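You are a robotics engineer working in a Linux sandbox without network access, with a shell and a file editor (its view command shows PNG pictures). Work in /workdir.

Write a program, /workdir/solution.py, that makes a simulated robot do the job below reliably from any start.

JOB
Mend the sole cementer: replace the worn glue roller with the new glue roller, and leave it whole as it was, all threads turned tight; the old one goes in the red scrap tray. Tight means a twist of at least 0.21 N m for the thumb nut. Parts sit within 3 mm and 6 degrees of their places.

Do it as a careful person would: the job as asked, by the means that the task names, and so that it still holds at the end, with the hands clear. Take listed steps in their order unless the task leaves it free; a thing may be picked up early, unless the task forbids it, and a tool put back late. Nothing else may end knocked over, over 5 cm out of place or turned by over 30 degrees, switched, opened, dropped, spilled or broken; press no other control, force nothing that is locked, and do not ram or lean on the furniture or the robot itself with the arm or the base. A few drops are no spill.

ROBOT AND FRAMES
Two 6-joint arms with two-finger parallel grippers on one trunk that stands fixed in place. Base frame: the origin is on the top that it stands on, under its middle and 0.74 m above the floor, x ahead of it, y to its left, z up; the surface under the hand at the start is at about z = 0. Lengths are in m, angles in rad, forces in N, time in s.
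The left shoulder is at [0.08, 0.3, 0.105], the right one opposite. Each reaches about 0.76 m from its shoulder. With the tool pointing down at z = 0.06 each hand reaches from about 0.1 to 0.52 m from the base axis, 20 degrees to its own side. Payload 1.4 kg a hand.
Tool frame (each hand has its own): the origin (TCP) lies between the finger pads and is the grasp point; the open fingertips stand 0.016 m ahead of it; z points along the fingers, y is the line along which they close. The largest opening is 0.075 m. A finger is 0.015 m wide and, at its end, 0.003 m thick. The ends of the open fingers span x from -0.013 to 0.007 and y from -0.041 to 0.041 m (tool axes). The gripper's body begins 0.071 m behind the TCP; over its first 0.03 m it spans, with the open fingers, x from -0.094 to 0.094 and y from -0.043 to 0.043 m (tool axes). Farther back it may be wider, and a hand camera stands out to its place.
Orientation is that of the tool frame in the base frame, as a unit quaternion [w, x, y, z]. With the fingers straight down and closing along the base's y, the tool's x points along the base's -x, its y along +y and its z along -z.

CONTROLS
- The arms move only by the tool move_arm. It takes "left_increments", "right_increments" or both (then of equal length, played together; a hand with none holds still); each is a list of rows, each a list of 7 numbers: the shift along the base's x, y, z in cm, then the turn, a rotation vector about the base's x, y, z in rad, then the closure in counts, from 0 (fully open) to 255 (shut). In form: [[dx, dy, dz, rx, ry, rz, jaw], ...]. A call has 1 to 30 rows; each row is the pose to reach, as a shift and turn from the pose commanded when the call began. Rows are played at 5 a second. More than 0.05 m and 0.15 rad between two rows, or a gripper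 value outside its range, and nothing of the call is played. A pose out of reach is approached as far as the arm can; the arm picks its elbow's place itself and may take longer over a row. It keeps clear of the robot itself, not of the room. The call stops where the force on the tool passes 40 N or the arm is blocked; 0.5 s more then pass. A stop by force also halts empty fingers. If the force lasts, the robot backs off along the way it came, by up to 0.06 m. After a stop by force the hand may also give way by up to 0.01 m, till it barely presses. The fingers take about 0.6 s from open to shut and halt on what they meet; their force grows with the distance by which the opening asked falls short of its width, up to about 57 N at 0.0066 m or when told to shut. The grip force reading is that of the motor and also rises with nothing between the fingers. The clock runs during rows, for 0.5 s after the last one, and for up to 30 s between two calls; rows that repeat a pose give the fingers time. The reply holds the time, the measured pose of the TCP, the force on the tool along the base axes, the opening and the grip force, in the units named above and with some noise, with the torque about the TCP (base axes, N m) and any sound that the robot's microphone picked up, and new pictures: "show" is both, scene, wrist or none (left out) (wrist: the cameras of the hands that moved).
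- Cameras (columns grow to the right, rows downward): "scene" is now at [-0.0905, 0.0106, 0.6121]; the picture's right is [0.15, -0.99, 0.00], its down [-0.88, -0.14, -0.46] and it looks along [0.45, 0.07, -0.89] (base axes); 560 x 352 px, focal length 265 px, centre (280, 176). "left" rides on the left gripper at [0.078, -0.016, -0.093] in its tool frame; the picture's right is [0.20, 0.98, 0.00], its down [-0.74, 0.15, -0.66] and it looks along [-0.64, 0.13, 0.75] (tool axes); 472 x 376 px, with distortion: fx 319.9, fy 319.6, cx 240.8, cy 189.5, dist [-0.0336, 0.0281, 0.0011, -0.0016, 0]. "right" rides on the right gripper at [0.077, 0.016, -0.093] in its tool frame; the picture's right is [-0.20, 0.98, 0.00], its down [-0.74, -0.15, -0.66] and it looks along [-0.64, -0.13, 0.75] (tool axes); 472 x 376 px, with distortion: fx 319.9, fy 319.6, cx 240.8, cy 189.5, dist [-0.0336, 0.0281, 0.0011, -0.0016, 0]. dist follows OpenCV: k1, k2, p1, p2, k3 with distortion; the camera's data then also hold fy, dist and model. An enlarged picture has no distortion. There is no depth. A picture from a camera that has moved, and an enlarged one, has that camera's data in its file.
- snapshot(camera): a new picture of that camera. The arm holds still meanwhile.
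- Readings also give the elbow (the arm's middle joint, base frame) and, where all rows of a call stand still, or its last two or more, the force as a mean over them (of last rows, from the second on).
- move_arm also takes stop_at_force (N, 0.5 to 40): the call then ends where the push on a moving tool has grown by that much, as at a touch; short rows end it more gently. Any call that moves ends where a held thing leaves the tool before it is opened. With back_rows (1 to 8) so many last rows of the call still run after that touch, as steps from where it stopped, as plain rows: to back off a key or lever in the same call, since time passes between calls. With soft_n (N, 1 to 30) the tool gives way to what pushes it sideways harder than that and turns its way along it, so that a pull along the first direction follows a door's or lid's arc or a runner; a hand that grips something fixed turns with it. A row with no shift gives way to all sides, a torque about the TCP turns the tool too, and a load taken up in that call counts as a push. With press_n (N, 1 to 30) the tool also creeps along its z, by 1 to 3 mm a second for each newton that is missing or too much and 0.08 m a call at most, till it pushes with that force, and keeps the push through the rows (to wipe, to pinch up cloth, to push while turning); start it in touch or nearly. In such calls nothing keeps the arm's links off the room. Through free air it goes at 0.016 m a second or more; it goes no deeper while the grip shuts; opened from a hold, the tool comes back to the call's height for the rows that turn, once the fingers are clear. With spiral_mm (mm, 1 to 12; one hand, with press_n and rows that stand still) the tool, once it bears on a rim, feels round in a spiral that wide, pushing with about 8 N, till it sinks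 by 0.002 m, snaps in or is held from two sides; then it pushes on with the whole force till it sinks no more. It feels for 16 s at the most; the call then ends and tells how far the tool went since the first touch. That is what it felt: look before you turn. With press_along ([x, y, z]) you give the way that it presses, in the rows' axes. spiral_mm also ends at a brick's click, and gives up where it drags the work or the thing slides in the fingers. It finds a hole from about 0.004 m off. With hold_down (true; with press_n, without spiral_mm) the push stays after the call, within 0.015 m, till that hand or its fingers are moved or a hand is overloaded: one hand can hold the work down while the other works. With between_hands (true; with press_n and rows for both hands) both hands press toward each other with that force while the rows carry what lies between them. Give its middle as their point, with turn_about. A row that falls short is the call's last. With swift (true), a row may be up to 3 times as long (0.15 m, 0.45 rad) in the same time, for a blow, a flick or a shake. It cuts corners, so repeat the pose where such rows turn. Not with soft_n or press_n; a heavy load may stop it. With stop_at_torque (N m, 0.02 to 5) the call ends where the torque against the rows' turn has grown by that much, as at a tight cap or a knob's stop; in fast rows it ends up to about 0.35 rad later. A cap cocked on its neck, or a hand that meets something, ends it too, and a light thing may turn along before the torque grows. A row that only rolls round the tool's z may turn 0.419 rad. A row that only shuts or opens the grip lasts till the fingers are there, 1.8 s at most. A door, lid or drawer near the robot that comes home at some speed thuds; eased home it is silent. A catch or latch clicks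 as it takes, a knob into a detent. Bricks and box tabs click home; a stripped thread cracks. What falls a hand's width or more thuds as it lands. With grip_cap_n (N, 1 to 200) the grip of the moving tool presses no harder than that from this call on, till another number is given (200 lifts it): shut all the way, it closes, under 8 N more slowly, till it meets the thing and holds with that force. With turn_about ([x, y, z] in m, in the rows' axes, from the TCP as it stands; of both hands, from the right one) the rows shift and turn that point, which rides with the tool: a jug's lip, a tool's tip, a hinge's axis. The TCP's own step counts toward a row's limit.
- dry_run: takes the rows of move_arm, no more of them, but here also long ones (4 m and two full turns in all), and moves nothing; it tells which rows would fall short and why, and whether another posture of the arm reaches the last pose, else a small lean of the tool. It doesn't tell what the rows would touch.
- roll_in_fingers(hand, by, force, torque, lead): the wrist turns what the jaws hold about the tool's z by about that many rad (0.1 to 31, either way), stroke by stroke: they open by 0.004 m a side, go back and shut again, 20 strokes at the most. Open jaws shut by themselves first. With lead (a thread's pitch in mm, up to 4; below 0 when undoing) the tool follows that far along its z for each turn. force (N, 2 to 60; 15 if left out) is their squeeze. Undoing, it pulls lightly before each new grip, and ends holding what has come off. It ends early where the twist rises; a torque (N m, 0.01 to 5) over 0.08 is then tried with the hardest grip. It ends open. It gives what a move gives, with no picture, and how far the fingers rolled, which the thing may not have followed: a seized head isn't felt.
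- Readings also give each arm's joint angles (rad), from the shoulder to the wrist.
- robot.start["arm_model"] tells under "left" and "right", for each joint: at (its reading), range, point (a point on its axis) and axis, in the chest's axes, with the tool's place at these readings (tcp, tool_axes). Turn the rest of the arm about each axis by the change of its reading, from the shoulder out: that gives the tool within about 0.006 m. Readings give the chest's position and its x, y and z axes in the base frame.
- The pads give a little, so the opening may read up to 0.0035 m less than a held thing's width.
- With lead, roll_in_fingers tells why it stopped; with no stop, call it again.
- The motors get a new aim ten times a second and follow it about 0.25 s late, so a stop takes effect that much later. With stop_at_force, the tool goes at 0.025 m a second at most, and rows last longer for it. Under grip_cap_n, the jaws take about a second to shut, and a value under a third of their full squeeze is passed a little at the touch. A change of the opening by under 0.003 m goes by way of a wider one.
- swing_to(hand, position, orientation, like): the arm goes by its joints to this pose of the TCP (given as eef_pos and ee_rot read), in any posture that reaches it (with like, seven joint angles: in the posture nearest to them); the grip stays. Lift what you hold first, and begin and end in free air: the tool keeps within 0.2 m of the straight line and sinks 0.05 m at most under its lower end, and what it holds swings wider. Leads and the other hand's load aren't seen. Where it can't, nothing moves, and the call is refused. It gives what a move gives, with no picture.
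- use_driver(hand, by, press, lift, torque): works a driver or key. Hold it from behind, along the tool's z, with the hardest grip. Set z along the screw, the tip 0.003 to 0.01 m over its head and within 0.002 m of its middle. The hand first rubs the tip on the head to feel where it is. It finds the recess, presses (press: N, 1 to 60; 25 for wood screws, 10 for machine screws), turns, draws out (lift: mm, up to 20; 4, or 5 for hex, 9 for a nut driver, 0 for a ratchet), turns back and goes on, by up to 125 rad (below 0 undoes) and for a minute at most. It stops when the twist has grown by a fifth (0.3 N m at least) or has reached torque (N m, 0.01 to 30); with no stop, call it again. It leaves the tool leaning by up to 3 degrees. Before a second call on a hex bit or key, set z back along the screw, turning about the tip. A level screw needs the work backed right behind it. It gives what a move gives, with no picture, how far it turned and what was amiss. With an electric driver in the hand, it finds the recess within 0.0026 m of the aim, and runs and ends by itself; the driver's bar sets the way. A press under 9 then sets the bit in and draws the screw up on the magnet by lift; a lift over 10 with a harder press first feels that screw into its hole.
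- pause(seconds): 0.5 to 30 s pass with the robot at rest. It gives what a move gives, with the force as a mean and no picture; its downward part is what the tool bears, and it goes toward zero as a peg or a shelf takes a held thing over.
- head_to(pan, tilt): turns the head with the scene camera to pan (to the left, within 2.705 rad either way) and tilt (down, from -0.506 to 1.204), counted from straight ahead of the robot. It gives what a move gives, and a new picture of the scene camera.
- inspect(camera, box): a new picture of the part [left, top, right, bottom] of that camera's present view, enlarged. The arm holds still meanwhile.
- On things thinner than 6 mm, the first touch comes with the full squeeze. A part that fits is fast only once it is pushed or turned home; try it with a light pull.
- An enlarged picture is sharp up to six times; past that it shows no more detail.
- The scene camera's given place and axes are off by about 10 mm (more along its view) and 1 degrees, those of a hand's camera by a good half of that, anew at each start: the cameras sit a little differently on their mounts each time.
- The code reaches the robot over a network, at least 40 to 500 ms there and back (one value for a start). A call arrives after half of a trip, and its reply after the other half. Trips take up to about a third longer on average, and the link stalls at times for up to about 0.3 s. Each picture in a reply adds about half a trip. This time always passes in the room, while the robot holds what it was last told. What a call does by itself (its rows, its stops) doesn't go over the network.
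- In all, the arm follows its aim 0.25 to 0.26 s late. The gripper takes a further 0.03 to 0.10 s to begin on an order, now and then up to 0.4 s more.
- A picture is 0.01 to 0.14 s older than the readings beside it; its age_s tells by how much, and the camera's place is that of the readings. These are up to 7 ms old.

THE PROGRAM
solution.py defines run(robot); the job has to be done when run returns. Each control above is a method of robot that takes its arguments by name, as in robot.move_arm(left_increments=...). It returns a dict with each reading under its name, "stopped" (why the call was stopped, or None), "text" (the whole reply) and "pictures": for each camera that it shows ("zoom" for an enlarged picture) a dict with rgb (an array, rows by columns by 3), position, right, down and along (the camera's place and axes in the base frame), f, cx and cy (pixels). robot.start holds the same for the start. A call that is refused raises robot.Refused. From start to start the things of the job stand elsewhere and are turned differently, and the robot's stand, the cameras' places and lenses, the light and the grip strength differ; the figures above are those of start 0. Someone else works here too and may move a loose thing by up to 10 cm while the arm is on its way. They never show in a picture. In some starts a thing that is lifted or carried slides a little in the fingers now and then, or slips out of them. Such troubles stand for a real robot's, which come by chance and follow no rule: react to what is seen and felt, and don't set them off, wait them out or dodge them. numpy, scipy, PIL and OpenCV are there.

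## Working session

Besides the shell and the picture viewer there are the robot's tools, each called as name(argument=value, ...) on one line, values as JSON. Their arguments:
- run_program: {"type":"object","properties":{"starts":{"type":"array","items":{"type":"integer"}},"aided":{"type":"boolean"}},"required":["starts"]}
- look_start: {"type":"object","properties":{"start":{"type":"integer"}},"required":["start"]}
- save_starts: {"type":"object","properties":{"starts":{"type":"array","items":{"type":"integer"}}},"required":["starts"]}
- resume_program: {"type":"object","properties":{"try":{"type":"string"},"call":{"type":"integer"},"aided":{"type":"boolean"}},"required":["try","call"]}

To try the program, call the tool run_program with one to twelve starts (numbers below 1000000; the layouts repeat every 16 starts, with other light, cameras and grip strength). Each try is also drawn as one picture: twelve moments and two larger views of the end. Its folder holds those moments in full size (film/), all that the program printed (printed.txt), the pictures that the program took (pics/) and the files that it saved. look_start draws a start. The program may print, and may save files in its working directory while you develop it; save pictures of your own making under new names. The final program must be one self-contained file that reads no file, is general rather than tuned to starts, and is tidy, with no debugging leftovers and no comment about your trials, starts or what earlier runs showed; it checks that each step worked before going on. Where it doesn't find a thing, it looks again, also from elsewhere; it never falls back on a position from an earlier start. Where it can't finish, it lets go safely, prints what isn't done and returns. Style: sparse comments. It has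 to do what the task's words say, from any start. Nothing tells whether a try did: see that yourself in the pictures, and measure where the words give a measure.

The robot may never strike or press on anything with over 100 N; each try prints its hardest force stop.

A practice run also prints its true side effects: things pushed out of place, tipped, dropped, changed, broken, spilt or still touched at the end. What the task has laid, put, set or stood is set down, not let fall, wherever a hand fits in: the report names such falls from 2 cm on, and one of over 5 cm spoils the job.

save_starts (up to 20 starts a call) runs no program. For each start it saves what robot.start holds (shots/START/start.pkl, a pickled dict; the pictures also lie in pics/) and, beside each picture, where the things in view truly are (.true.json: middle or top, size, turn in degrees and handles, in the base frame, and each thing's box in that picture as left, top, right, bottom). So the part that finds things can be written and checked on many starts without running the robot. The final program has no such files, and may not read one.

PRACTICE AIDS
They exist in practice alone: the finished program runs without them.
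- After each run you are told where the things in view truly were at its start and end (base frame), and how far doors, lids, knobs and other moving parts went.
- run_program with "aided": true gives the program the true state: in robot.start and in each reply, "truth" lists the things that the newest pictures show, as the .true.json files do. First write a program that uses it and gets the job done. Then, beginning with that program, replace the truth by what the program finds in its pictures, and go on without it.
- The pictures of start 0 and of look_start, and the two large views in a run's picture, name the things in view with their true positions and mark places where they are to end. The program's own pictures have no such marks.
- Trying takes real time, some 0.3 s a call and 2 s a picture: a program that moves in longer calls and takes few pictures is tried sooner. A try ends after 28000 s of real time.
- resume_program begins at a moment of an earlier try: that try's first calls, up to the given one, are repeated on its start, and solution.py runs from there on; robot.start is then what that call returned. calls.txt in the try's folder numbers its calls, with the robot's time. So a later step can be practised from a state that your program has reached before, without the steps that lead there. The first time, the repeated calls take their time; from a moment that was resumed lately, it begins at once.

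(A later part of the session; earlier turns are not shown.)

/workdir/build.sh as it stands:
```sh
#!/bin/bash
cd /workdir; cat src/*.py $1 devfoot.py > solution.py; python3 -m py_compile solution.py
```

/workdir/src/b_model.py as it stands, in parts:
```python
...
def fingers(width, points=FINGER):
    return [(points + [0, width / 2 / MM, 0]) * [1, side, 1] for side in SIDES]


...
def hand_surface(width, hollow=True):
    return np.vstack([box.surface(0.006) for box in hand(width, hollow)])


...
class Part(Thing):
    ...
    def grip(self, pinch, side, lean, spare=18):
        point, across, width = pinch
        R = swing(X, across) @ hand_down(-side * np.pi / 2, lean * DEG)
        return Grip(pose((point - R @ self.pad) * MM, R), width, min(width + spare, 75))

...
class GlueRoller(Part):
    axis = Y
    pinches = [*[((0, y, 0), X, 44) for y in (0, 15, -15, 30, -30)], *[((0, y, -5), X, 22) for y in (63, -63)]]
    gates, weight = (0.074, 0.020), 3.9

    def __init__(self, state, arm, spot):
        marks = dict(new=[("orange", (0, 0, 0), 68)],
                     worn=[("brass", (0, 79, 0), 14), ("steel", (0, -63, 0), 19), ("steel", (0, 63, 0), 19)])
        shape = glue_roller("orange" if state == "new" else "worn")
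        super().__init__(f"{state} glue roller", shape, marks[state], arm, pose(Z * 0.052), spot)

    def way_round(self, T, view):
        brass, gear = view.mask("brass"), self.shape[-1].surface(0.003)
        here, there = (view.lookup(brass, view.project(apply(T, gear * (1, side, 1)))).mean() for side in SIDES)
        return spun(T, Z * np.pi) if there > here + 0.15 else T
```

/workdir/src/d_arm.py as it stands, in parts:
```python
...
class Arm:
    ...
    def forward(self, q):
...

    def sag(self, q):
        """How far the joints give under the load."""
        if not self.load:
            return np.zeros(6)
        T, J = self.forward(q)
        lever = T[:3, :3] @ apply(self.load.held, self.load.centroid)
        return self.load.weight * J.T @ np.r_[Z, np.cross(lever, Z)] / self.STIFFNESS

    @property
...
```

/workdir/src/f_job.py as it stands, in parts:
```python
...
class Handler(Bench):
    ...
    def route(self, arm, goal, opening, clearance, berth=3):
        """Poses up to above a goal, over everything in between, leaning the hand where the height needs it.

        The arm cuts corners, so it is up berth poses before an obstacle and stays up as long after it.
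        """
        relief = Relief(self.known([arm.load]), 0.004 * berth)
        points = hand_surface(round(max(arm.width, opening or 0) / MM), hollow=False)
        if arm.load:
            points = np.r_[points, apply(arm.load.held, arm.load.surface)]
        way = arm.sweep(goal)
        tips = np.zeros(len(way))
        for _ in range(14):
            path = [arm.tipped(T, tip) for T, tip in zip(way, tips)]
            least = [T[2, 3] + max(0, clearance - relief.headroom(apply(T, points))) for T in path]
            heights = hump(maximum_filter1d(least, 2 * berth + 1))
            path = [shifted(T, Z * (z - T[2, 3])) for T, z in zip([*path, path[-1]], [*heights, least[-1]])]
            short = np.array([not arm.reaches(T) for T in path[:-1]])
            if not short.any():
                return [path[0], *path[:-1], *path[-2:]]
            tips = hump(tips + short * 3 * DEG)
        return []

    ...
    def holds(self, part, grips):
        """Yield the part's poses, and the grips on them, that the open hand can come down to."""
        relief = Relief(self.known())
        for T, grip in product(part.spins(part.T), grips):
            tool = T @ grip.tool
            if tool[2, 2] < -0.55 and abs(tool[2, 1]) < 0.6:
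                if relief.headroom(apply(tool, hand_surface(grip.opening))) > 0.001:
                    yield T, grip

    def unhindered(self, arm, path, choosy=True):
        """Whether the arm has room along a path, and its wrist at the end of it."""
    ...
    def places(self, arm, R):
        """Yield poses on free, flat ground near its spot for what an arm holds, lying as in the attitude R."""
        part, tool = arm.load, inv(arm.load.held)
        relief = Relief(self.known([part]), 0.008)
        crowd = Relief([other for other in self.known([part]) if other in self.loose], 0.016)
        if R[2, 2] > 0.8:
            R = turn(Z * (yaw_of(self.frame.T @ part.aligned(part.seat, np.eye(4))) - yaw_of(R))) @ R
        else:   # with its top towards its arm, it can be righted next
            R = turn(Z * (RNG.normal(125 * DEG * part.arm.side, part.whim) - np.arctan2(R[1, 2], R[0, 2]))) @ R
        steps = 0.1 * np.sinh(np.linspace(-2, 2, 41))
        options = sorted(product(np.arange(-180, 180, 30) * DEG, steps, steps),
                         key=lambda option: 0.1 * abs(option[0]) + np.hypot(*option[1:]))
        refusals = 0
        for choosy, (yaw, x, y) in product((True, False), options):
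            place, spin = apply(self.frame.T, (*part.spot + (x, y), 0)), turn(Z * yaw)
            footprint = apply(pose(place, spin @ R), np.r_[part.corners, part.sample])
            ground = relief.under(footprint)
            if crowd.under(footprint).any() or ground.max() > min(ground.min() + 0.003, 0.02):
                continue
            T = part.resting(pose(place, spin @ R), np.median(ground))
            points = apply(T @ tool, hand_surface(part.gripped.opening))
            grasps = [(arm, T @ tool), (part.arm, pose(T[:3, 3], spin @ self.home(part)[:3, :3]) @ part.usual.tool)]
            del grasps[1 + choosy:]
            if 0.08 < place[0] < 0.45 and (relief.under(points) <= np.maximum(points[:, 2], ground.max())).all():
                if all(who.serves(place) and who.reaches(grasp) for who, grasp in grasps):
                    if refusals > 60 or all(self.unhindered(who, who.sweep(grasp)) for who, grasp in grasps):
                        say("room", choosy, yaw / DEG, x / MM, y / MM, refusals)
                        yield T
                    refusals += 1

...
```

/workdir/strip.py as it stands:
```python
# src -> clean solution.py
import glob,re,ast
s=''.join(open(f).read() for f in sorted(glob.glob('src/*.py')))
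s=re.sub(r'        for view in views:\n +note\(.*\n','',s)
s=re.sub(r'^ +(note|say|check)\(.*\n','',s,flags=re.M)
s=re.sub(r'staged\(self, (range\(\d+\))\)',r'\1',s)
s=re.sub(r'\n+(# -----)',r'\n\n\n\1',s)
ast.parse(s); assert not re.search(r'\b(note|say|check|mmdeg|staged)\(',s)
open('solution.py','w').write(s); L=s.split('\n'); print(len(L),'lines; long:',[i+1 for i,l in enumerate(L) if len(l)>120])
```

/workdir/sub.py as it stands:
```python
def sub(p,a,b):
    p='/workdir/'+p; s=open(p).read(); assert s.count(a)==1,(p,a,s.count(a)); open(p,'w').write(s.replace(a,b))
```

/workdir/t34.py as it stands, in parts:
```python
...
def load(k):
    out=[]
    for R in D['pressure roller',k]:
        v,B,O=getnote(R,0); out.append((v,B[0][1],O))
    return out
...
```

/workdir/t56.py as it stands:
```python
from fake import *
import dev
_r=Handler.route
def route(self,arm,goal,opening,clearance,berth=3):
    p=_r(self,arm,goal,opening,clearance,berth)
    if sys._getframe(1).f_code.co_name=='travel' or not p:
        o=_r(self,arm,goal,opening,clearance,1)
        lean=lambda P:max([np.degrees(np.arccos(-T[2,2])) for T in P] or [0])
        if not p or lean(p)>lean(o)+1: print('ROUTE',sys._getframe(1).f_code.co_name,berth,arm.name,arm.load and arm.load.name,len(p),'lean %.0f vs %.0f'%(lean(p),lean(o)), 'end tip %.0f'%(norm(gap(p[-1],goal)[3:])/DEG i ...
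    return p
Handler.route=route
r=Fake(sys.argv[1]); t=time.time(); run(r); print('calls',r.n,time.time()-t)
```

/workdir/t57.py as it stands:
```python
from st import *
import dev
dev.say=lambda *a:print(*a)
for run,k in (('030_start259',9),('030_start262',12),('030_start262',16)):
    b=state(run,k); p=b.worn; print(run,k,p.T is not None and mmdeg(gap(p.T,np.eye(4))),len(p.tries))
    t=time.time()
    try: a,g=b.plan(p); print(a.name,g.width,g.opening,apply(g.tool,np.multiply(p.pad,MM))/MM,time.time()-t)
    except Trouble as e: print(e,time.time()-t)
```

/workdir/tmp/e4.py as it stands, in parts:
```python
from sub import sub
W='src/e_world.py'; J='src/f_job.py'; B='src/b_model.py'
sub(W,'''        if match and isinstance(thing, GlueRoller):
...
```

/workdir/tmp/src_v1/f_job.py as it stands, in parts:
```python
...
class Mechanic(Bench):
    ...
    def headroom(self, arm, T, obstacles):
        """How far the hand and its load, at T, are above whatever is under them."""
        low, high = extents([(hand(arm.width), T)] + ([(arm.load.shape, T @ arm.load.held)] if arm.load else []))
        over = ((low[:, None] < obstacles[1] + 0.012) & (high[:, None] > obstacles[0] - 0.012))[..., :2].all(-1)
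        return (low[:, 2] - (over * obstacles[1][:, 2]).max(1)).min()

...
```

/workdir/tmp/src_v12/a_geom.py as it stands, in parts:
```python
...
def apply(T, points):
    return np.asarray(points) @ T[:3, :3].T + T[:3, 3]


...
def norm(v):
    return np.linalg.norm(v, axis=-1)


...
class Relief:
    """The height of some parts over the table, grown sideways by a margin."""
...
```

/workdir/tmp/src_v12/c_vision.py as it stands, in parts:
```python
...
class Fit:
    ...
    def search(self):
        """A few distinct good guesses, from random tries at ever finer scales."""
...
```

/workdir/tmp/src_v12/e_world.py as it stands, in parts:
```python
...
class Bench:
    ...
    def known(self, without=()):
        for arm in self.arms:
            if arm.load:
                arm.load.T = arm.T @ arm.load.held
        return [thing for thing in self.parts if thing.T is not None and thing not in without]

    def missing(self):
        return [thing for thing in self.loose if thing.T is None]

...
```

```bash
cd /workdir; cp tmp/solution_v10.py solution.py; grep -E -e "-----|=====|TROUBLE|DROP|check (scrap|worn)|plan|room|seized|down |lift|find scrap|>>" runs/031_start259/log.txt | cut -c1-170
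```

```text
[1] ===== round 8 t=1028.7
[7]    check worn glue roller at [274.6 297.1  26. ] rot [-0.   0.  93.1] err [-0.4 -0.9  4. ] true yaw/tilt 3.0 102
[8]    check scrap tray at [287.  376.8  17.5] rot [0.  0.  0.2] err [  7.  -57.2  -0.5] true yaw/tilt -87.0 0
[12] #3 find scrap tray odd=0.5 0.47 [265.4 443.9   1.    1.3   1.    6.3]
[15] #5 find scrap tray odd=0.7 0.49 [260.9 440.9   1.    0.5   0.3   9. ]
[21] #9 find scrap tray odd=0.5 0.65 [271.3 448.6  -1.    0.6  -0.3   2.4]
[39] ----- park worn glue roller
[40] plan left cost 98.97 206 22 54 [ -1.3  25.8 -96.6]
[42]    check worn glue roller at [275.1 301.   23.9] rot [-123.5  117.1   18.3] err [0.1 3.  1.9] true yaw/tilt 3.0 102
[44]    check worn glue roller at [275.1 300.5  23.6] rot [-123.3  116.8   17.8] err [0.1 2.5 1.6] true yaw/tilt 3.0 102
[46]    check worn glue roller at [275.1 300.9  21.7] rot [-123.1  116.2   16.8] err [ 0.1  2.9 -0.3] true yaw/tilt 3.0 102
[51] seized worn glue roller 0.0 44.7
[51] TROUBLE the fingers miss the worn glue roller
[51] ===== round 9 t=1094.5
[57]    check worn glue roller at [271.7 308.3  21.8] rot [-123.9  114.9   16.3] err [-2.3 -1.7 -0.2] true yaw/tilt 4.0 73
[58]    check scrap tray at [277.7 448.5  17.5] rot [-0.3 -0.1  0.9] err [-2.3  0.5 -0.5] true yaw/tilt -87.0 0
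[76] ----- park worn glue roller
[77] plan left cost -0.70 438 44 75 [  -0.    0. -100.]
[79]    check worn glue roller at [271.8 313.   22.1] rot [-0.1 -0.1 94. ] err [-2.2  3.   0.1] true yaw/tilt 4.0 73
[81]    check worn glue roller at [271.  313.4  21.9] rot [ 0.1  0.1 94. ] err [-3.   3.4 -0.1] true yaw/tilt 4.0 73
[83]    check worn glue roller at [270.7 313.2  21.8] rot [ 0.6  0.7 94.1] err [-3.3  3.2 -0.2] true yaw/tilt 4.0 73
[87] seized worn glue roller 0.0461 59.0
[87] TROUBLE the fingers miss the worn glue roller
[87] ===== round 10 t=1139.0
[94]    check worn glue roller at [260.1 299.8  42.3] rot [ 2.3  2.4 94.8] err [-13.9 -10.2  20.3] true yaw/tilt 4.0 73
[95]    check scrap tray at [278.7 447.9  17.5] rot [-0.   0.   2.8] err [-0.3  4.9 -0.5] true yaw/tilt -86.0 0
[114] ----- scrap worn glue roller
[116]    check worn glue roller at [256.5 308.5  35.4] rot [ 1.2  1.2 94.5] err [-17.5  -1.5  13.4] true yaw/tilt 4.0 73
[118]    check worn glue roller at [258.7 310.4  31.5] rot [ 0.4  0.3 94.3] err [-15.3   0.4   9.5] true yaw/tilt 4.0 73
[120]    check worn glue roller at [272.  313.2  21.8] rot [ 0.4  0.4 94.2] err [-2.   3.2 -0.2] true yaw/tilt 4.0 73
[125] seized worn glue roller 0.0461 59.1
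[125] TROUBLE the fingers miss the worn glue roller
[125] ===== round 11 t=1183.6
[133]    check worn glue roller at [273.2 309.   22. ] rot [ 0.  -0.  94.1] err [-0.8 -1.   0. ] true yaw/tilt 4.0 73
[134]    check scrap tray at [278.9 447.8  17.5] rot [0. 0. 3.] err [-0.1  5.8 -0.5] true yaw/tilt -86.0 0
[152] ----- park worn glue roller
[153] plan left cost -1.56 872 44 75 [ 19.1  26.7 -94.5]
[155]    check worn glue roller at [272.4 312.9  22.4] rot [ 12.4 -11.3  93. ] err [-1.6  2.9  0.4] true yaw/tilt 4.0 73
[157]    check worn glue roller at [272.3 312.6  22.8] rot [ 12.5 -11.3  93.2] err [-1.7  2.6  0.8] true yaw/tilt 4.0 73
[159]    check worn glue roller at [271.5 312.4  21.6] rot [ 12.6 -11.1  93.3] err [-2.5  2.4 -0.4] true yaw/tilt 4.0 73
[163] seized worn glue roller 0.0461 59.1
[163] TROUBLE the fingers miss the worn glue roller
```

```bash
cd /workdir && python3 - <<'EOF'
from sub import sub
f='src/f_job.py'
sub(f,'''        """Yield the part's poses, and the grips on them, that the open hand can come down to."""
        relief = Relief(self.known())
''','''        """Yield the part's poses, and the grips on them, that the hand can come down to and shut on it alone."""
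        relief, crowd = Relief(self.known()), Relief(self.neighbours(part))
''')
sub(f,'''                    yield T, grip

''','''                    if crowd.headroom(apply(tool, hand_surface(grip.opening, hollow=False))) > 0:
                        yield T, grip

''')
sub(f,'''        relief = Relief(self.known([part]), 0.008)
        crowd = Relief([other for other in self.known([part]) if other in self.loose], 0.016)
''','''        relief, crowd = Relief(self.known([part]), 0.008), Relief(self.neighbours(part), 0.016)
''')
sub('src/e_world.py','''    def missing(self):
''','''    def neighbours(self, part):
        return [thing for thing in self.known([part]) if thing in self.loose]

    def missing(self):
''')
sub('src/b_model.py','''*[((0, y, -5), X, 22) for y in (63, -63)]]''','''((0, 79, 0), X, 20.6), ((0, -73, 0), X, 16)]''')
EOF
OMP_NUM_THREADS=1 python3 t57.py; python3 resume.py 030_start259 8 10 && ./build.sh res.py
```

```text
030_start259 9 [266.65 303.25  25.97  -0.07   0.06  93.15] 1
plan left cost -0.27 872 16 34 [   0.01   -0.15 -100.  ]
left 16 34 [  0. -73.   0.] 2.527698040008545
030_start262 12 [294.79 255.6   22.    -0.08   0.08  90.33] 2
plan left cost -0.27 212 16 34 [   0.     -0.18 -100.  ]
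left 16 34 [  0. -73.   0.] 2.269653081893921
030_start262 16 [391.65 347.73  24.92   0.44  -0.63  -0.73] 0
left 44 62 [0. 0. 0.] 0.05738258361816406
runs/030_start259 call 478
```

resume_program(try="030_start259", call=478, aided=true)

```text
start 259: the program ran to its end; ended at 1409 s after 212 calls; force stops 0; side effects: none; picture: runs/032_start259/film.png
truly, at the start (base frame, m): new glue roller middle [0.269, -0.206, 0.03], turned -90.0 degrees; bridge plate middle [0.175, 0.07, 0.132], turned -90.0 degrees; gap block middle [0.175, -0.014, 0.094], turned -90.0 degrees; gap block middle [0.175, 0.154, 0.094], turned 90.0 degrees; thumb nut middle [0.151, 0.004, 0.134], turned -90.0 degrees; thumb nut middle [0.199, 0.136, 0.134], turned -90.0 degrees; worn glue roller middle [0.175, 0.074, 0.052], turned -90.0 degrees; red scrap tray top [0.286, 0.376, 0.004], turned -89.0 degrees; scrap tray middle [0.286, 0.376, 0.018], turned -89.0 degrees; leaflet middle [0.52, 0.029, 0.133], turned -97.0 degrees
truly, at the end (base frame, m): new glue roller middle [0.175, 0.073, 0.052], turned -90.0 degrees; pressure roller middle [0.173, -0.165, 0.017], turned -90.0 degrees; bridge plate middle [0.276, 0.068, 0.026], turned -90.0 degrees; gap block middle [0.349, -0.167, 0.03], turned -90.0 degrees; gap block middle [0.357, 0.132, 0.03], turned 90.0 degrees; thumb nut middle [0.346, -0.076, 0.008], turned -44.0 degrees; worn glue roller middle [0.352, 0.507, 0.026], turned -56.0 degrees; red scrap tray top [0.354, 0.503, 0.004], turned -57.0 degrees; scrap tray middle [0.354, 0.503, 0.018], turned -57.0 degrees; heel block middle [-0.05, 0.29, 0.032], turned 179.0 degrees; leaflet middle [0.52, 0.029, 0.133], turned -97.0 degrees
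```

```bash
cd /workdir; cp tmp/solution_v10.py solution.py; grep -E -e "-----|=====|TROUBLE|DROP|check (scrap|worn)|plan|room|seized|down |lift|>>|Error" runs/032_start259/log.txt | cut -c1-170
```

```text
[1] ===== round 8 t=1028.7
[8]    check worn glue roller at [275.2 297.5  26.1] rot [ 0.1 -0.1 93.2] err [ 0.2 -0.5  4.1] true yaw/tilt 3.0 102
[9]    check scrap tray at [287.  376.8  17.5] rot [0.  0.  0.2] err [  7.  -57.2  -0.5] true yaw/tilt -87.0 0
[40] ----- park worn glue roller
[41] plan left cost -0.27 888 16 34 [  -0.     0.2 -100. ]
[43]    check worn glue roller at [275.4 301.3  24.2] rot [ 1.7  1.7 93.1] err [0.4 3.3 2.2] true yaw/tilt 3.0 102
[45]    check worn glue roller at [275.2 301.8  24. ] rot [ 1.7  1.7 93.1] err [0.2 3.8 2. ] true yaw/tilt 3.0 102
[47]    check worn glue roller at [274.8 301.2  22.2] rot [ 1.   0.9 93.4] err [-0.2  3.2  0.2] true yaw/tilt 3.0 102
[52] seized worn glue roller 0.0154 59.2
[53] lift [-3.1  0.  -0.8 -0.   0.8 -0.1] [-2.8  0.1 -4.8] 0.0154
[54] lift [-4.3  0.1 -0.9  0.   0.7 -0.1] [-0.5  0.3 -4.4] 0.0157
[55]    check worn glue roller at [271.2 301.2  32.9] rot [-6.8 -7.5 93.5] err [-1.8  3.2  1.9] true yaw/tilt 3.0 99
[57] room True 0.0 63.665358214824145 88.81059821876235 0
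[59]    check worn glue roller at [406.4 299.9  45. ] rot [-7.  -1.2  2.1] err [-3.6  7.9 12. ] true yaw/tilt -91.0 99
[63] down 0.003 [-0.6  2.6  3.3  1.2 -0.1 -0.1] [ 0.6 -3.7  6.3]
[67]    check worn glue roller at [412.  293.8  27.3] rot [ 4.  -0.  -1.4] err [-2.   2.8  5.3] true yaw/tilt -92.0 98
[67] ===== round 9 t=1126.0
[69]    check scrap tray at [281.3 441.9  17.5] rot [ 0. -0.  3.] err [-72.7 -61.1  -0.5] true yaw/tilt -57.0 0
[86]    check worn glue roller at [412.  293.8  27.3] rot [ 4.  -0.  -1.4] err [-2.   2.8  5.3] true yaw/tilt -92.0 98
[108]    check worn glue roller at [410.5 289.6  22. ] rot [ 0.   0.  -1.6] err [-3.5 -1.4 -0. ] true yaw/tilt -92.0 98
[123] ----- scrap worn glue roller
[125]    check worn glue roller at [412.6 296.2  21.4] rot [ 0.6  0.  -1.9] err [-1.4  5.2 -0.6] true yaw/tilt -92.0 98
[127]    check worn glue roller at [413.  296.   21.5] rot [ 0.5  0.  -2. ] err [-1.   5.  -0.5] true yaw/tilt -92.0 98
[129]    check worn glue roller at [412.9 293.7  20.7] rot [ 0.8 -0.  -1.9] err [-1.1  2.7 -1.3] true yaw/tilt -92.0 98
[132] seized worn glue roller 0.0435 58.7
[133] lift [-1.3 -0.2 -2.8 -0.1  0.4  0. ] [ 1.9  0.5 -5.5] 0.0435
[134]    check worn glue roller at [411.2 293.   31. ] rot [ 0.7  0.4 -1.8] err [-1.8  2.  -0. ] true yaw/tilt -92.0 97
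[138]    check scrap tray at [351.2 507.5  13.7] rot [ 0.4  0.  33.6] err [-2.8  4.5 -4.3] true yaw/tilt -57.0 0
[141]    check worn glue roller at [347.6 511.   34. ] rot [ 0.4  0.3 33.7] err [-2.4  4.  -0. ] true yaw/tilt -56.0 97
[144] down 0.003 [ 0.3  0.2  3.5 -0.  -0.2  0. ] [0.4 0.9 4.2]
[148]    check worn glue roller at [347.5 511.5  25.9] rot [ 0.9  0.1 33.4] err [-4.5  4.5 -0.1] true yaw/tilt -56.0 98
[148] ===== round 10 t=1325.1
[151]    check scrap tray at [356.9 504.   17.5] rot [-0.1  0.1 33.7] err [ 2.9  1.  -0.5] true yaw/tilt -57.0 0
[152]    check worn glue roller at [347.5 511.5  26. ] rot [ 0.1 -0.2 33.4] err [-4.5  4.5  0. ] true yaw/tilt -56.0 98
[170] ----- fit new glue roller
[179] seized new glue roller 0.0435 58.7
[180] lift [ 1.   0.1  0.2  0.  -0.5 -0.1] [-0.6 -0.1 -6.3] 0.0435
[181] lift [ 2.1  1.5 -0.2  0.2 -0.4  0.2] [-0.6 -0.5 -5.9] 0.0435
```

```bash
cd /workdir && python3 - <<'EOF'
from sub import sub
f='src/f_job.py'
sub(f,'''        The arm cuts corners, so it is up berth poses before an obstacle and stays up as long after it.
''','''        berth scales what is allowed for the arm cutting corners and for a load drooping in the fingers.
''')
sub(f,'''            points = np.r_[points, apply(arm.load.held, arm.load.surface)]
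''','''            points = np.r_[points, apply(arm.load.held, arm.load.surface)]
            clearance += 0.06 * berth * norm(arm.burden(arm.T)[3:])
''')
sub('src/d_arm.py','''    def sag(self, q):
        """How far the joints give under the load."""
        if not self.load:
            return np.zeros(6)
        T, J = self.forward(q)
        lever = T[:3, :3] @ apply(self.load.held, self.load.centroid)
        return self.load.weight * J.T @ np.r_[Z, np.cross(lever, Z)] / self.STIFFNESS
''','''    def burden(self, T):
        """The force and torque that hold the load up with the tool at T."""
        if not self.load:
            return np.zeros(6)
        lever = T[:3, :3] @ apply(self.load.held, self.load.centroid)
        return self.load.weight * np.r_[Z, np.cross(lever, Z)]

    def sag(self, q):
        """How far the joints give under the load."""
        T, J = self.forward(q)
        return J.T @ self.burden(T) / self.STIFFNESS
''')
EOF
sed -i "s/if not p or lean(p)>lean(o)+1:/if not p or lean(p)>lean(o)+1 or (arm.load and p[-1][2,3]-o[-1][2,3]>.002):/; s/'start tip/'dz %.0f'%((p[-1][2,3]-o[-1][2,3])\/MM if p else -1), 'start tip/" t56.py
export OMP_NUM_THREADS=1; python3 t56.py 8 > tmp/f1.txt 2>&1 & 
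python3 - <<'EOF'
import glob,re,numpy as np
for run in sorted(glob.glob('runs/030_*')+glob.glob('runs/029_*')+glob.glob('runs/023_*')+glob.glob('runs/021_*')+glob.glob('runs/019_*')):
    L=open(run+'/log.txt').read().split('\n'); act=''; st=0
    for i,l in enumerate(L):
        if '-----' in l: act=l.split('-----')[1].strip(); st=0; plan=False
        if '] plan ' in l: plan=True
        if 'seized' in l and st==0: st=1
        if 'TROUBLE' in l: st=9
        m=re.search(r'travel (\w+)',l)
        if m and st==1: st=2; arm=m[1]; before=L[i-1] if 'check' in L[i-1] else L[i-2]
        m=re.search(r'measure (gap block) n=\d+ [\d.]+ \[(.*)\]',l)
        if m and st==2 and m[1] in act:
            v=np.array(m[2].split(),float); st=3
            if not plan and np.linalg.norm(v[3:])>2.8: print(run[5:],act[:4],arm,v,'| before:',before.split('rot')[-1])
EOF
wait; grep -E -e "-----|TROUBLE|ROUTE|SIM (hand|out)|Not fin|replaced|calls|Error" tmp/f1.txt
```

```text
019_start213 fit  right [-0.1 -2.7  0.1  3.2  0.7 -0.5] | before:  [  -1.3   -8.2 -179. ] err [-0.2  4.7  0.5] true yaw/tilt -90.0 1
019_start222 fit  right [-0.   0.8 -2.   3.2 -0.1  0.1] | before:  [ 2.9  3.1 88.5] err [-0.3 -1.2  3.1] true yaw/tilt 179.0 0
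019_start223 fit  right [-0.  -1.1 -2.  -2.8 -0.3  0.2] | before:  [ -0.2   1.1 179.1] err [-1.5  4.7  0.9] true yaw/tilt -91.0 0
021_start225 park right [ 0.  -0.4 -1.1 -3.5 -0.2 -0.1] | before:  [  -0.2   -1.3 -179.6] err [0.3 0.2 0.2] true yaw/tilt -90.0 0
021_start225 fit  right [ 0.2 -2.3 -0.1  3.1  0.8 -0.5] | before:  [  1.1   6.8 179.8] err [-1.   4.2  1.3] true yaw/tilt -90.0 1
021_start225 fit  left [-0.4  1.6 -1.2  3.1  0.  -0.2] | before:  [ 0.6 -0.2 -0.1] err [ 1.6 -0.   0.7] true yaw/tilt 90.0 1
021_start233 fit  right [-0.3 -3.5  0.1  2.8  0.4 -0.4] | before:  [  -1.9   -7.1 -178.7] err [-1.   7.   1.8] true yaw/tilt -89.0 1
021_start304 fit  right [-0.  -2.2 -0.9  2.8  0.6 -0.5] | before:  [  0.9   7.1 179.8] err [-1.3  6.1  1.3] true yaw/tilt -90.0 1
021_start309 park left [ 0.3  0.6 -1.3  4.2 -0.1  0.2] | before:  [ 0.5  0.6 -0.4] err [0.3 0.1 0.7] true yaw/tilt 90.0 1
023_start239 fit  right [ 0.2 -0.3 -2.1  3.3  0.5  0. ] | before:  [  0.6   8.5 177.2] err [ 0.2 -3.8 -3. ] true yaw/tilt -92.0 1
023_start242 park right [ 0.1 -0.4 -1.3 -4.5  0.2  0.1] | before:  [   0.4   -1.2 -179.3] err [-0.5  0.2  0.5] true yaw/tilt -89.0 0
029_start250 park right [ -1.3  -3.5  -9.7 -11.1   0.3  -2. ] | before:  [ -0.2   0.5 179.8] err [-0.6 -0.3 -0.1] true yaw/tilt -90.0 0
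029_start250 fit  right [-0.1 -1.5 -0.8  3.4 -0.  -0.2] | before:  [  -2.7   -8.4 -178.3] err [-0.3  4.5  2.8] true yaw/tilt -88.0 2
029_start253 fit  left [  4.2   1.6 -24.2  18.9  -0.4   4.2] | before:  [0.4 0.2 0. ] err [ 1.3  0.7 -0.5] true yaw/tilt 90.0 1
029_start254 fit  right [-0.3 -3.3  0.1  2.9  0.2 -0.2] | before:  [  -1.6   -7.9 -179.8] err [0.1 4.  2.7] true yaw/tilt -90.0 1
030_start248 fit  left [  1.   14.5 -16.4  12.2   0.4  -1.9] | before:  [ 1.1  0.2 -1.4] err [ 2.7 -0.   1.4] true yaw/tilt 88.0 1
030_start261 park left [ -0.2   2.6 -14.5   5.3   0.3   0.2] | before:  [0.7 0.2 0. ] err [-0.3 -0.2  0.7] true yaw/tilt 90.0 1
030_start264 fit  left [  3.    7.6 -24.5  24.7  -0.8   3.9] | before:  [0.3 0.4 0. ] err [2.1 1.1 2. ] true yaw/tilt 90.0 1
ROUTE travel 3 right None 13 lean 17 vs 15 end tip 3 dz 0 start tip 0
----- park thumb nut
----- park thumb nut
----- park bridge plate
----- park pressure roller
ROUTE travel 3 right pressure roller 18 lean 23 vs 23 end tip 0 dz 3 start tip 0
----- park gap block
ROUTE travel 3 left gap block 16 lean 23 vs 20 end tip 0 dz 7 start tip 3
----- park gap block
ROUTE travel 3 right gap block 18 lean 21 vs 21 end tip 0 dz 7 start tip 0
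----- scrap worn glue roller
ROUTE travel 3 left worn glue roller 7 lean 21 vs 21 end tip 0 dz 3 start tip 0
----- fit new glue roller
ROUTE travel 3 right new glue roller 19 lean 20 vs 20 end tip 0 dz 30 start tip 0
----- fit gap block
ROUTE travel 3 right gap block 16 lean 20 vs 20 end tip 0 dz 7 start tip 0
----- fit gap block
ROUTE travel 3 left gap block 14 lean 22 vs 20 end tip 3 dz 5 start tip 0
----- fit pressure roller
ROUTE travel 3 right pressure roller 16 lean 22 vs 22 end tip 0 dz 22 start tip 0
----- fit bridge plate
----- fit thumb nut
----- fit thumb nut
The glue roller is replaced, both thumb nuts are tight and the worn roller lies in the scrap tray.
calls 725 167.3033127784729
```

```bash
cd /workdir && cp -r src tmp/src_v13 && ./build.sh drop.py
```

```text
(no output)
```

run_program(starts=[248,253,258,259,262,264,265,266,267,268,269,270], aided=true)

```text
start 248: the program ran to its end; ended at 1854 s after 1022 calls; force stops 0; side effects: none; picture: runs/033_start248/film.png
truly, at the start (base frame, m): new glue roller middle [0.269, -0.206, 0.03], turned -90.0 degrees; bridge plate middle [0.175, 0.07, 0.132], turned -90.0 degrees; gap block middle [0.175, -0.014, 0.094], turned -90.0 degrees; gap block middle [0.175, 0.154, 0.094], turned 90.0 degrees; thumb nut middle [0.151, 0.004, 0.134], turned -90.0 degrees; thumb nut middle [0.199, 0.136, 0.134], turned -90.0 degrees; worn glue roller middle [0.175, 0.074, 0.052], turned -90.0 degrees; red scrap tray top [0.338, 0.359, 0.004], turned -102.0 degrees; scrap tray middle [0.338, 0.359, 0.018], turned -102.0 degrees; leaflet middle [0.539, 0.144, 0.133], turned -90.0 degrees
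truly, at the end (base frame, m): new glue roller middle [0.175, 0.074, 0.052], turned -90.0 degrees; pressure roller middle [0.175, 0.07, 0.098], turned -90.0 degrees; bridge plate middle [0.176, 0.07, 0.132], turned -90.0 degrees; gap block middle [0.175, -0.014, 0.094], turned -90.0 degrees; gap block middle [0.175, 0.154, 0.094], turned 90.0 degrees; thumb nut middle [0.151, 0.004, 0.133], turned 174.0 degrees; thumb nut middle [0.199, 0.136, 0.133], turned -73.0 degrees; worn glue roller middle [0.335, 0.354, 0.026], turned 78.0 degrees; red scrap tray top [0.338, 0.359, 0.004], turned -102.0 degrees; scrap tray middle [0.338, 0.359, 0.018], turned -102.0 degrees; leaflet middle [0.539, 0.144, 0.133], turned -90.0 degrees; heel block middle [-0.05, 0.29, 0.032], turned 179.0 degrees
The glue roller is replaced, both thumb nuts are tight and the worn roller lies in the scrap tray.

start 253: the program ran to its end; ended at 1708 s after 1087 calls; force stops 0; side effects: none; picture: runs/033_start253/film.png
truly, at the start (base frame, m): new glue roller middle [0.269, -0.206, 0.03], turned -90.0 degrees; bridge plate middle [0.175, 0.07, 0.132], turned -90.0 degrees; gap block middle [0.175, -0.014, 0.094], turned -90.0 degrees; gap block middle [0.175, 0.154, 0.094], turned 90.0 degrees; thumb nut middle [0.151, 0.004, 0.134], turned -90.0 degrees; thumb nut middle [0.199, 0.136, 0.134], turned -90.0 degrees; worn glue roller middle [0.175, 0.074, 0.052], turned -90.0 degrees; scrap tray middle [0.245, 0.425, 0.018], turned -73.0 degrees; leaflet middle [0.533, 0.007, 0.133], turned -86.0 degrees
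truly, at the end (base frame, m): new glue roller middle [0.175, 0.074, 0.052], turned -90.0 degrees; pressure roller middle [0.175, 0.071, 0.098], turned -90.0 degrees; bridge plate middle [0.176, 0.069, 0.132], turned -90.0 degrees; gap block middle [0.174, -0.014, 0.094], turned -90.0 degrees; gap block middle [0.176, 0.155, 0.094], turned 90.0 degrees; thumb nut middle [0.151, 0.004, 0.133], turned -114.0 degrees; thumb nut middle [0.199, 0.136, 0.133], turned -82.0 degrees; worn glue roller middle [0.246, 0.415, 0.026], turned 107.0 degrees; red scrap tray top [0.245, 0.425, 0.004], turned -73.0 degrees; scrap tray middle [0.245, 0.425, 0.018], turned -73.0 degrees; heel block middle [-0.05, 0.29, 0.032], turned 179.0 degrees; leaflet middle [0.533, 0.007, 0.133], turned -86.0 degrees
The glue roller is replaced, both thumb nuts are tight and the worn roller lies in the scrap tray.

start 258: the program ran to its end; ended at 1675 s after 885 calls; force stops 0; side effects: none; picture: runs/033_start258/film.png
truly, at the start (base frame, m): new glue roller middle [0.269, -0.206, 0.03], turned -90.0 degrees; bridge plate middle [0.175, 0.07, 0.132], turned -90.0 degrees; gap block middle [0.175, -0.014, 0.094], turned -90.0 degrees; gap block middle [0.175, 0.154, 0.094], turned 90.0 degrees; thumb nut middle [0.151, 0.004, 0.134], turned -90.0 degrees; thumb nut middle [0.199, 0.136, 0.134], turned -90.0 degrees; worn glue roller middle [0.175, 0.074, 0.052], turned -90.0 degrees; red scrap tray top [0.272, 0.414, 0.004], turned -79.0 degrees; leaflet middle [0.521, 0.185, 0.133], turned -95.0 degrees; scrap tray middle [0.272, 0.414, 0.018], turned -79.0 degrees
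truly, at the end (base frame, m): new glue roller middle [0.175, 0.074, 0.052], turned -90.0 degrees; pressure roller middle [0.174, 0.07, 0.098], turned -90.0 degrees; bridge plate middle [0.176, 0.071, 0.132], turned -90.0 degrees; gap block middle [0.175, -0.014, 0.094], turned -90.0 degrees; gap block middle [0.176, 0.154, 0.094], turned 90.0 degrees; thumb nut middle [0.151, 0.004, 0.133], turned -126.0 degrees; thumb nut middle [0.199, 0.136, 0.133], turned -113.0 degrees; worn glue roller middle [0.269, 0.406, 0.026], turned 102.0 degrees; red scrap tray top [0.272, 0.414, 0.004], turned -79.0 degrees; scrap tray middle [0.272, 0.414, 0.018], turned -79.0 degrees; leaflet middle [0.521, 0.185, 0.133], turned -95.0 degrees; heel block middle [-0.05, 0.29, 0.032], turned 179.0 degrees
The glue roller is replaced, both thumb nuts are tight and the worn roller lies in the scrap tray.

start 259: the program ran to its end; ended at 1678 s after 921 calls; force stops 0; side effects: none; picture: runs/033_start259/film.png
truly, at the start (base frame, m): new glue roller middle [0.269, -0.206, 0.03], turned -90.0 degrees; bridge plate middle [0.175, 0.07, 0.132], turned -90.0 degrees; gap block middle [0.175, -0.014, 0.094], turned -90.0 degrees; gap block middle [0.175, 0.154, 0.094], turned 90.0 degrees; thumb nut middle [0.151, 0.004, 0.134], turned -90.0 degrees; thumb nut middle [0.199, 0.136, 0.134], turned -90.0 degrees; worn glue roller middle [0.175, 0.074, 0.052], turned -90.0 degrees; red scrap tray top [0.286, 0.376, 0.004], turned -89.0 degrees; scrap tray middle [0.286, 0.376, 0.018], turned -89.0 degrees; leaflet middle [0.52, 0.029, 0.133], turned -97.0 degrees
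truly, at the end (base frame, m): new glue roller middle [0.175, 0.075, 0.052], turned -90.0 degrees; pressure roller middle [0.175, 0.07, 0.098], turned -90.0 degrees; bridge plate middle [0.175, 0.07, 0.132], turned -90.0 degrees; gap block middle [0.175, -0.014, 0.094], turned -90.0 degrees; gap block middle [0.176, 0.154, 0.094], turned 90.0 degrees; thumb nut middle [0.151, 0.004, 0.133], turned -131.0 degrees; thumb nut middle [0.199, 0.136, 0.133], turned -85.0 degrees; worn glue roller middle [0.282, 0.37, 0.026], turned 91.0 degrees; red scrap tray top [0.286, 0.376, 0.004], turned -89.0 degrees; scrap tray middle [0.286, 0.376, 0.018], turned -89.0 degrees; heel block middle [-0.05, 0.29, 0.032], turned 179.0 degrees; leaflet middle [0.52, 0.029, 0.133], turned -97.0 degrees
The glue roller is replaced, both thumb nuts are tight and the worn roller lies in the scrap tray.

start 262: the program ran to its end; ended at 3492 s after 1129 calls; force stops 0; side effects: none; picture: runs/033_start262/film.png
truly, at the start (base frame, m): new glue roller middle [0.269, -0.206, 0.03], turned -90.0 degrees; bridge plate middle [0.175, 0.07, 0.132], turned -90.0 degrees; gap block middle [0.175, -0.014, 0.094], turned -90.0 degrees; gap block middle [0.175, 0.154, 0.094], turned 90.0 degrees; thumb nut middle [0.151, 0.004, 0.134], turned -90.0 degrees; thumb nut middle [0.199, 0.136, 0.134], turned -90.0 degrees; worn glue roller middle [0.175, 0.074, 0.052], turned -90.0 degrees; red scrap tray top [0.281, 0.352, 0.004], turned -88.0 degrees; scrap tray middle [0.281, 0.352, 0.018], turned -88.0 degrees; leaflet middle [0.499, 0.072, 0.133], turned -86.0 degrees; heel block middle [-0.05, 0.29, 0.032], turned 179.0 degrees
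truly, at the end (base frame, m): new glue roller middle [0.175, 0.073, 0.052], turned -90.0 degrees; pressure roller middle [0.176, 0.07, 0.098], turned -90.0 degrees; bridge plate middle [0.307, 0.089, 0.028], turned 155.0 degrees; gap block middle [0.174, -0.014, 0.094], turned -90.0 degrees; gap block middle [0.175, 0.154, 0.094], turned 90.0 degrees; thumb nut middle [0.368, -0.095, 0.008], turned -58.0 degrees; thumb nut middle [0.35, 0.007, 0.008], turned -79.0 degrees; worn glue roller middle [0.288, 0.348, 0.026], turned 92.0 degrees; red scrap tray top [0.281, 0.352, 0.004], turned -88.0 degrees; scrap tray middle [0.281, 0.352, 0.018], turned -88.0 degrees; heel block middle [-0.05, 0.29, 0.032], turned 179.0 degrees; leaflet middle [0.499, 0.072, 0.133], turned -86.0 degrees
Not finished: the fingers miss the bridge plate. Not in place or not tight: bridge plate, thumb nut, thumb nut.

start 264: the program ran to its end; ended at 1928 s after 977 calls; force stops 0; side effects: none; picture: runs/033_start264/film.png
truly, at the start (base frame, m): new glue roller middle [0.269, -0.206, 0.03], turned -90.0 degrees; bridge plate middle [0.175, 0.07, 0.132], turned -90.0 degrees; gap block middle [0.175, -0.014, 0.094], turned -90.0 degrees; gap block middle [0.175, 0.154, 0.094], turned 90.0 degrees; thumb nut middle [0.151, 0.004, 0.134], turned -90.0 degrees; thumb nut middle [0.199, 0.136, 0.134], turned -90.0 degrees; worn glue roller middle [0.175, 0.074, 0.052], turned -90.0 degrees; red scrap tray top [0.338, 0.359, 0.004], turned -102.0 degrees; scrap tray middle [0.338, 0.359, 0.018], turned -102.0 degrees; leaflet middle [0.539, 0.144, 0.133], turned -90.0 degrees
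truly, at the end (base frame, m): new glue roller middle [0.176, 0.074, 0.052], turned -90.0 degrees; pressure roller middle [0.175, 0.07, 0.098], turned -90.0 degrees; bridge plate middle [0.175, 0.07, 0.132], turned -90.0 degrees; gap block middle [0.175, -0.014, 0.094], turned -90.0 degrees; gap block middle [0.176, 0.155, 0.094], turned 90.0 degrees; thumb nut middle [0.151, 0.004, 0.133], turned -2.0 degrees; thumb nut middle [0.199, 0.136, 0.133], turned -80.0 degrees; worn glue roller middle [0.338, 0.355, 0.026], turned 78.0 degrees; red scrap tray top [0.338, 0.359, 0.004], turned -102.0 degrees; scrap tray middle [0.338, 0.359, 0.018], turned -102.0 degrees; leaflet middle [0.539, 0.144, 0.133], turned -90.0 degrees; heel block middle [-0.05, 0.29, 0.032], turned 179.0 degrees
The glue roller is replaced, both thumb nuts are tight and the worn roller lies in the scrap tray.

start 265: the program ran to its end; ended at 1553 s after 1015 calls; force stops 0; side effects: none; picture: runs/033_start265/film.png
truly, at the start (base frame, m): new glue roller middle [0.269, -0.206, 0.03], turned -90.0 degrees; bridge plate middle [0.175, 0.07, 0.132], turned -90.0 degrees; gap block middle [0.175, -0.014, 0.094], turned -90.0 degrees; gap block middle [0.175, 0.154, 0.094], turned 90.0 degrees; thumb nut middle [0.151, 0.004, 0.134], turned -90.0 degrees; thumb nut middle [0.199, 0.136, 0.134], turned -90.0 degrees; worn glue roller middle [0.175, 0.074, 0.052], turned -90.0 degrees; red scrap tray top [0.232, 0.4, 0.004], turned -68.0 degrees; scrap tray middle [0.232, 0.4, 0.018], turned -68.0 degrees; leaflet middle [0.495, 0.121, 0.133], turned -83.0 degrees; heel block middle [-0.05, 0.29, 0.032], turned 179.0 degrees
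truly, at the end (base frame, m): new glue roller middle [0.175, 0.074, 0.052], turned -90.0 degrees; pressure roller middle [0.176, 0.07, 0.098], turned -90.0 degrees; bridge plate middle [0.176, 0.071, 0.132], turned -90.0 degrees; gap block middle [0.175, -0.014, 0.094], turned -90.0 degrees; gap block middle [0.175, 0.155, 0.094], turned 90.0 degrees; thumb nut middle [0.151, 0.004, 0.133], turned -82.0 degrees; thumb nut middle [0.199, 0.136, 0.133], turned -78.0 degrees; worn glue roller middle [0.233, 0.387, 0.026], turned 113.0 degrees; red scrap tray top [0.232, 0.4, 0.004], turned -68.0 degrees; scrap tray middle [0.232, 0.4, 0.018], turned -68.0 degrees; leaflet middle [0.495, 0.121, 0.133], turned -83.0 degrees; heel block middle [-0.05, 0.29, 0.032], turned 179.0 degrees
The glue roller is replaced, both thumb nuts are tight and the worn roller lies in the scrap tray.

start 266: the program ran to its end; ended at 1530 s after 913 calls; force stops 0; side effects: none; picture: runs/033_start266/film.png
truly, at the start (base frame, m): new glue roller middle [0.269, -0.206, 0.03], turned -90.0 degrees; bridge plate middle [0.175, 0.07, 0.132], turned -90.0 degrees; gap block middle [0.175, -0.014, 0.094], turned -90.0 degrees; gap block middle [0.175, 0.154, 0.094], turned 90.0 degrees; thumb nut middle [0.151, 0.004, 0.134], turned -90.0 degrees; thumb nut middle [0.199, 0.136, 0.134], turned -90.0 degrees; worn glue roller middle [0.175, 0.074, 0.052], turned -90.0 degrees; red scrap tray top [0.309, 0.386, 0.004], turned -113.0 degrees; scrap tray middle [0.309, 0.386, 0.018], turned -113.0 degrees; leaflet middle [0.531, 0.008, 0.133], turned -90.0 degrees
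truly, at the end (base frame, m): new glue roller middle [0.175, 0.075, 0.052], turned -90.0 degrees; pressure roller middle [0.175, 0.07, 0.098], turned -90.0 degrees; bridge plate middle [0.175, 0.071, 0.132], turned -90.0 degrees; gap block middle [0.174, -0.014, 0.094], turned -90.0 degrees; gap block middle [0.176, 0.154, 0.094], turned 90.0 degrees; thumb nut middle [0.151, 0.004, 0.133], turned -75.0 degrees; thumb nut middle [0.199, 0.136, 0.133], turned -77.0 degrees; worn glue roller middle [0.304, 0.382, 0.026], turned 68.0 degrees; scrap tray middle [0.309, 0.386, 0.018], turned -113.0 degrees; heel block middle [-0.05, 0.29, 0.032], turned 179.0 degrees; leaflet middle [0.531, 0.008, 0.133], turned -90.0 degrees
The glue roller is replaced, both thumb nuts are tight and the worn roller lies in the scrap tray.

start 267: the program ran to its end; ended at 1746 s after 1083 calls; force stops 0; side effects: none; picture: runs/033_start267/film.png
truly, at the start (base frame, m): new glue roller middle [0.269, -0.206, 0.03], turned -90.0 degrees; bridge plate middle [0.175, 0.07, 0.132], turned -90.0 degrees; gap block middle [0.175, -0.014, 0.094], turned -90.0 degrees; gap block middle [0.175, 0.154, 0.094], turned 90.0 degrees; thumb nut middle [0.151, 0.004, 0.134], turned -90.0 degrees; thumb nut middle [0.199, 0.136, 0.134], turned -90.0 degrees; worn glue roller middle [0.175, 0.074, 0.052], turned -90.0 degrees; red scrap tray top [0.248, 0.392, 0.004], turned -81.0 degrees; scrap tray middle [0.248, 0.392, 0.018], turned -81.0 degrees; leaflet middle [0.503, 0.14, 0.133], turned -83.0 degrees; heel block middle [-0.05, 0.29, 0.032], turned 179.0 degrees
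truly, at the end (base frame, m): new glue roller middle [0.176, 0.074, 0.052], turned -90.0 degrees; pressure roller middle [0.175, 0.07, 0.098], turned -90.0 degrees; bridge plate middle [0.176, 0.07, 0.132], turned -90.0 degrees; gap block middle [0.176, -0.014, 0.094], turned -90.0 degrees; gap block middle [0.175, 0.154, 0.094], turned 90.0 degrees; thumb nut middle [0.151, 0.004, 0.133], turned -57.0 degrees; thumb nut middle [0.199, 0.136, 0.133], turned 77.0 degrees; worn glue roller middle [0.245, 0.385, 0.026], turned 99.0 degrees; red scrap tray top [0.248, 0.392, 0.004], turned -81.0 degrees; scrap tray middle [0.248, 0.392, 0.018], turned -81.0 degrees; leaflet middle [0.503, 0.14, 0.133], turned -83.0 degrees; heel block middle [-0.05, 0.29, 0.032], turned 179.0 degrees
The glue roller is replaced, both thumb nuts are tight and the worn roller lies in the scrap tray.

start 268: the program ran to its end; ended at 1537 s after 915 calls; force stops 0; side effects: none; picture: runs/033_start268/film.png
truly, at the start (base frame, m): new glue roller middle [0.269, -0.206, 0.03], turned -90.0 degrees; bridge plate middle [0.175, 0.07, 0.132], turned -90.0 degrees; gap block middle [0.175, -0.014, 0.094], turned -90.0 degrees; gap block middle [0.175, 0.154, 0.094], turned 90.0 degrees; thumb nut middle [0.151, 0.004, 0.134], turned -90.0 degrees; thumb nut middle [0.199, 0.136, 0.134], turned -90.0 degrees; worn glue roller middle [0.175, 0.074, 0.052], turned -90.0 degrees; leaflet middle [0.532, 0.141, 0.133], turned -94.0 degrees; scrap tray middle [0.249, 0.405, 0.018], turned -107.0 degrees
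truly, at the end (base frame, m): new glue roller middle [0.175, 0.073, 0.052], turned -90.0 degrees; pressure roller middle [0.174, 0.071, 0.098], turned -90.0 degrees; bridge plate middle [0.176, 0.07, 0.132], turned -90.0 degrees; gap block middle [0.175, -0.014, 0.094], turned -90.0 degrees; gap block middle [0.175, 0.155, 0.094], turned 90.0 degrees; thumb nut middle [0.151, 0.004, 0.133], turned -160.0 degrees; thumb nut middle [0.199, 0.136, 0.133], turned -81.0 degrees; worn glue roller middle [0.247, 0.403, 0.026], turned 74.0 degrees; red scrap tray top [0.25, 0.406, 0.004], turned -107.0 degrees; scrap tray middle [0.25, 0.406, 0.018], turned -107.0 degrees; leaflet middle [0.532, 0.141, 0.133], turned -94.0 degrees; heel block middle [-0.05, 0.29, 0.032], turned 179.0 degrees
The glue roller is replaced, both thumb nuts are tight and the worn roller lies in the scrap tray.

start 269: the program ran to its end; ended at 1661 s after 908 calls; force stops 0; side effects: none; picture: runs/033_start269/film.png
truly, at the start (base frame, m): new glue roller middle [0.269, -0.206, 0.03], turned -90.0 degrees; bridge plate middle [0.175, 0.07, 0.132], turned -90.0 degrees; gap block middle [0.175, -0.014, 0.094], turned -90.0 degrees; gap block middle [0.175, 0.154, 0.094], turned 90.0 degrees; thumb nut middle [0.151, 0.004, 0.134], turned -90.0 degrees; thumb nut middle [0.199, 0.136, 0.134], turned -90.0 degrees; worn glue roller middle [0.175, 0.074, 0.052], turned -90.0 degrees; scrap tray middle [0.245, 0.425, 0.018], turned -73.0 degrees; leaflet middle [0.533, 0.007, 0.133], turned -86.0 degrees
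truly, at the end (base frame, m): new glue roller middle [0.176, 0.074, 0.052], turned -90.0 degrees; pressure roller middle [0.176, 0.07, 0.098], turned -90.0 degrees; bridge plate middle [0.176, 0.069, 0.132], turned -90.0 degrees; gap block middle [0.175, -0.014, 0.094], turned -90.0 degrees; gap block middle [0.175, 0.155, 0.094], turned 90.0 degrees; thumb nut middle [0.151, 0.004, 0.133], turned -54.0 degrees; thumb nut middle [0.199, 0.136, 0.133], turned -82.0 degrees; worn glue roller middle [0.244, 0.416, 0.026], turned 108.0 degrees; red scrap tray top [0.245, 0.425, 0.004], turned -73.0 degrees; scrap tray middle [0.245, 0.425, 0.018], turned -73.0 degrees; heel block middle [-0.05, 0.29, 0.032], turned 179.0 degrees; leaflet middle [0.533, 0.007, 0.133], turned -86.0 degrees
The glue roller is replaced, both thumb nuts are tight and the worn roller lies in the scrap tray.

start 270: the program ran to its end; ended at 3279 s after 1297 calls; force stops 0; side effects: none; picture: runs/033_start270/film.png
truly, at the start (base frame, m): new glue roller middle [0.269, -0.206, 0.03], turned -90.0 degrees; bridge plate middle [0.175, 0.07, 0.132], turned -90.0 degrees; gap block middle [0.175, -0.014, 0.094], turned -90.0 degrees; gap block middle [0.175, 0.154, 0.094], turned 90.0 degrees; thumb nut middle [0.151, 0.004, 0.134], turned -90.0 degrees; thumb nut middle [0.199, 0.136, 0.134], turned -90.0 degrees; worn glue roller middle [0.175, 0.074, 0.052], turned -90.0 degrees; red scrap tray top [0.312, 0.396, 0.004], turned -75.0 degrees; scrap tray middle [0.312, 0.396, 0.018], turned -75.0 degrees; leaflet middle [0.512, 0.038, 0.133], turned -87.0 degrees
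truly, at the end (base frame, m): new glue roller middle [0.175, 0.074, 0.052], turned -90.0 degrees; pressure roller middle [0.175, 0.071, 0.098], turned -90.0 degrees; bridge plate middle [0.176, 0.071, 0.132], turned -90.0 degrees; gap block middle [0.175, -0.014, 0.094], turned -90.0 degrees; gap block middle [0.176, 0.155, 0.094], turned 90.0 degrees; thumb nut middle [0.151, 0.004, 0.133], turned -71.0 degrees; thumb nut middle [0.199, 0.136, 0.133], turned -126.0 degrees; worn glue roller middle [0.312, 0.401, 0.026], turned -75.0 degrees; red scrap tray top [0.312, 0.396, 0.004], turned -75.0 degrees; scrap tray middle [0.312, 0.396, 0.018], turned -75.0 degrees; heel block middle [-0.05, 0.29, 0.032], turned 179.0 degrees; leaflet middle [0.512, 0.038, 0.133], turned -87.0 degrees
The glue roller is replaced, both thumb nuts are tight and the worn roller lies in the scrap tray.
```

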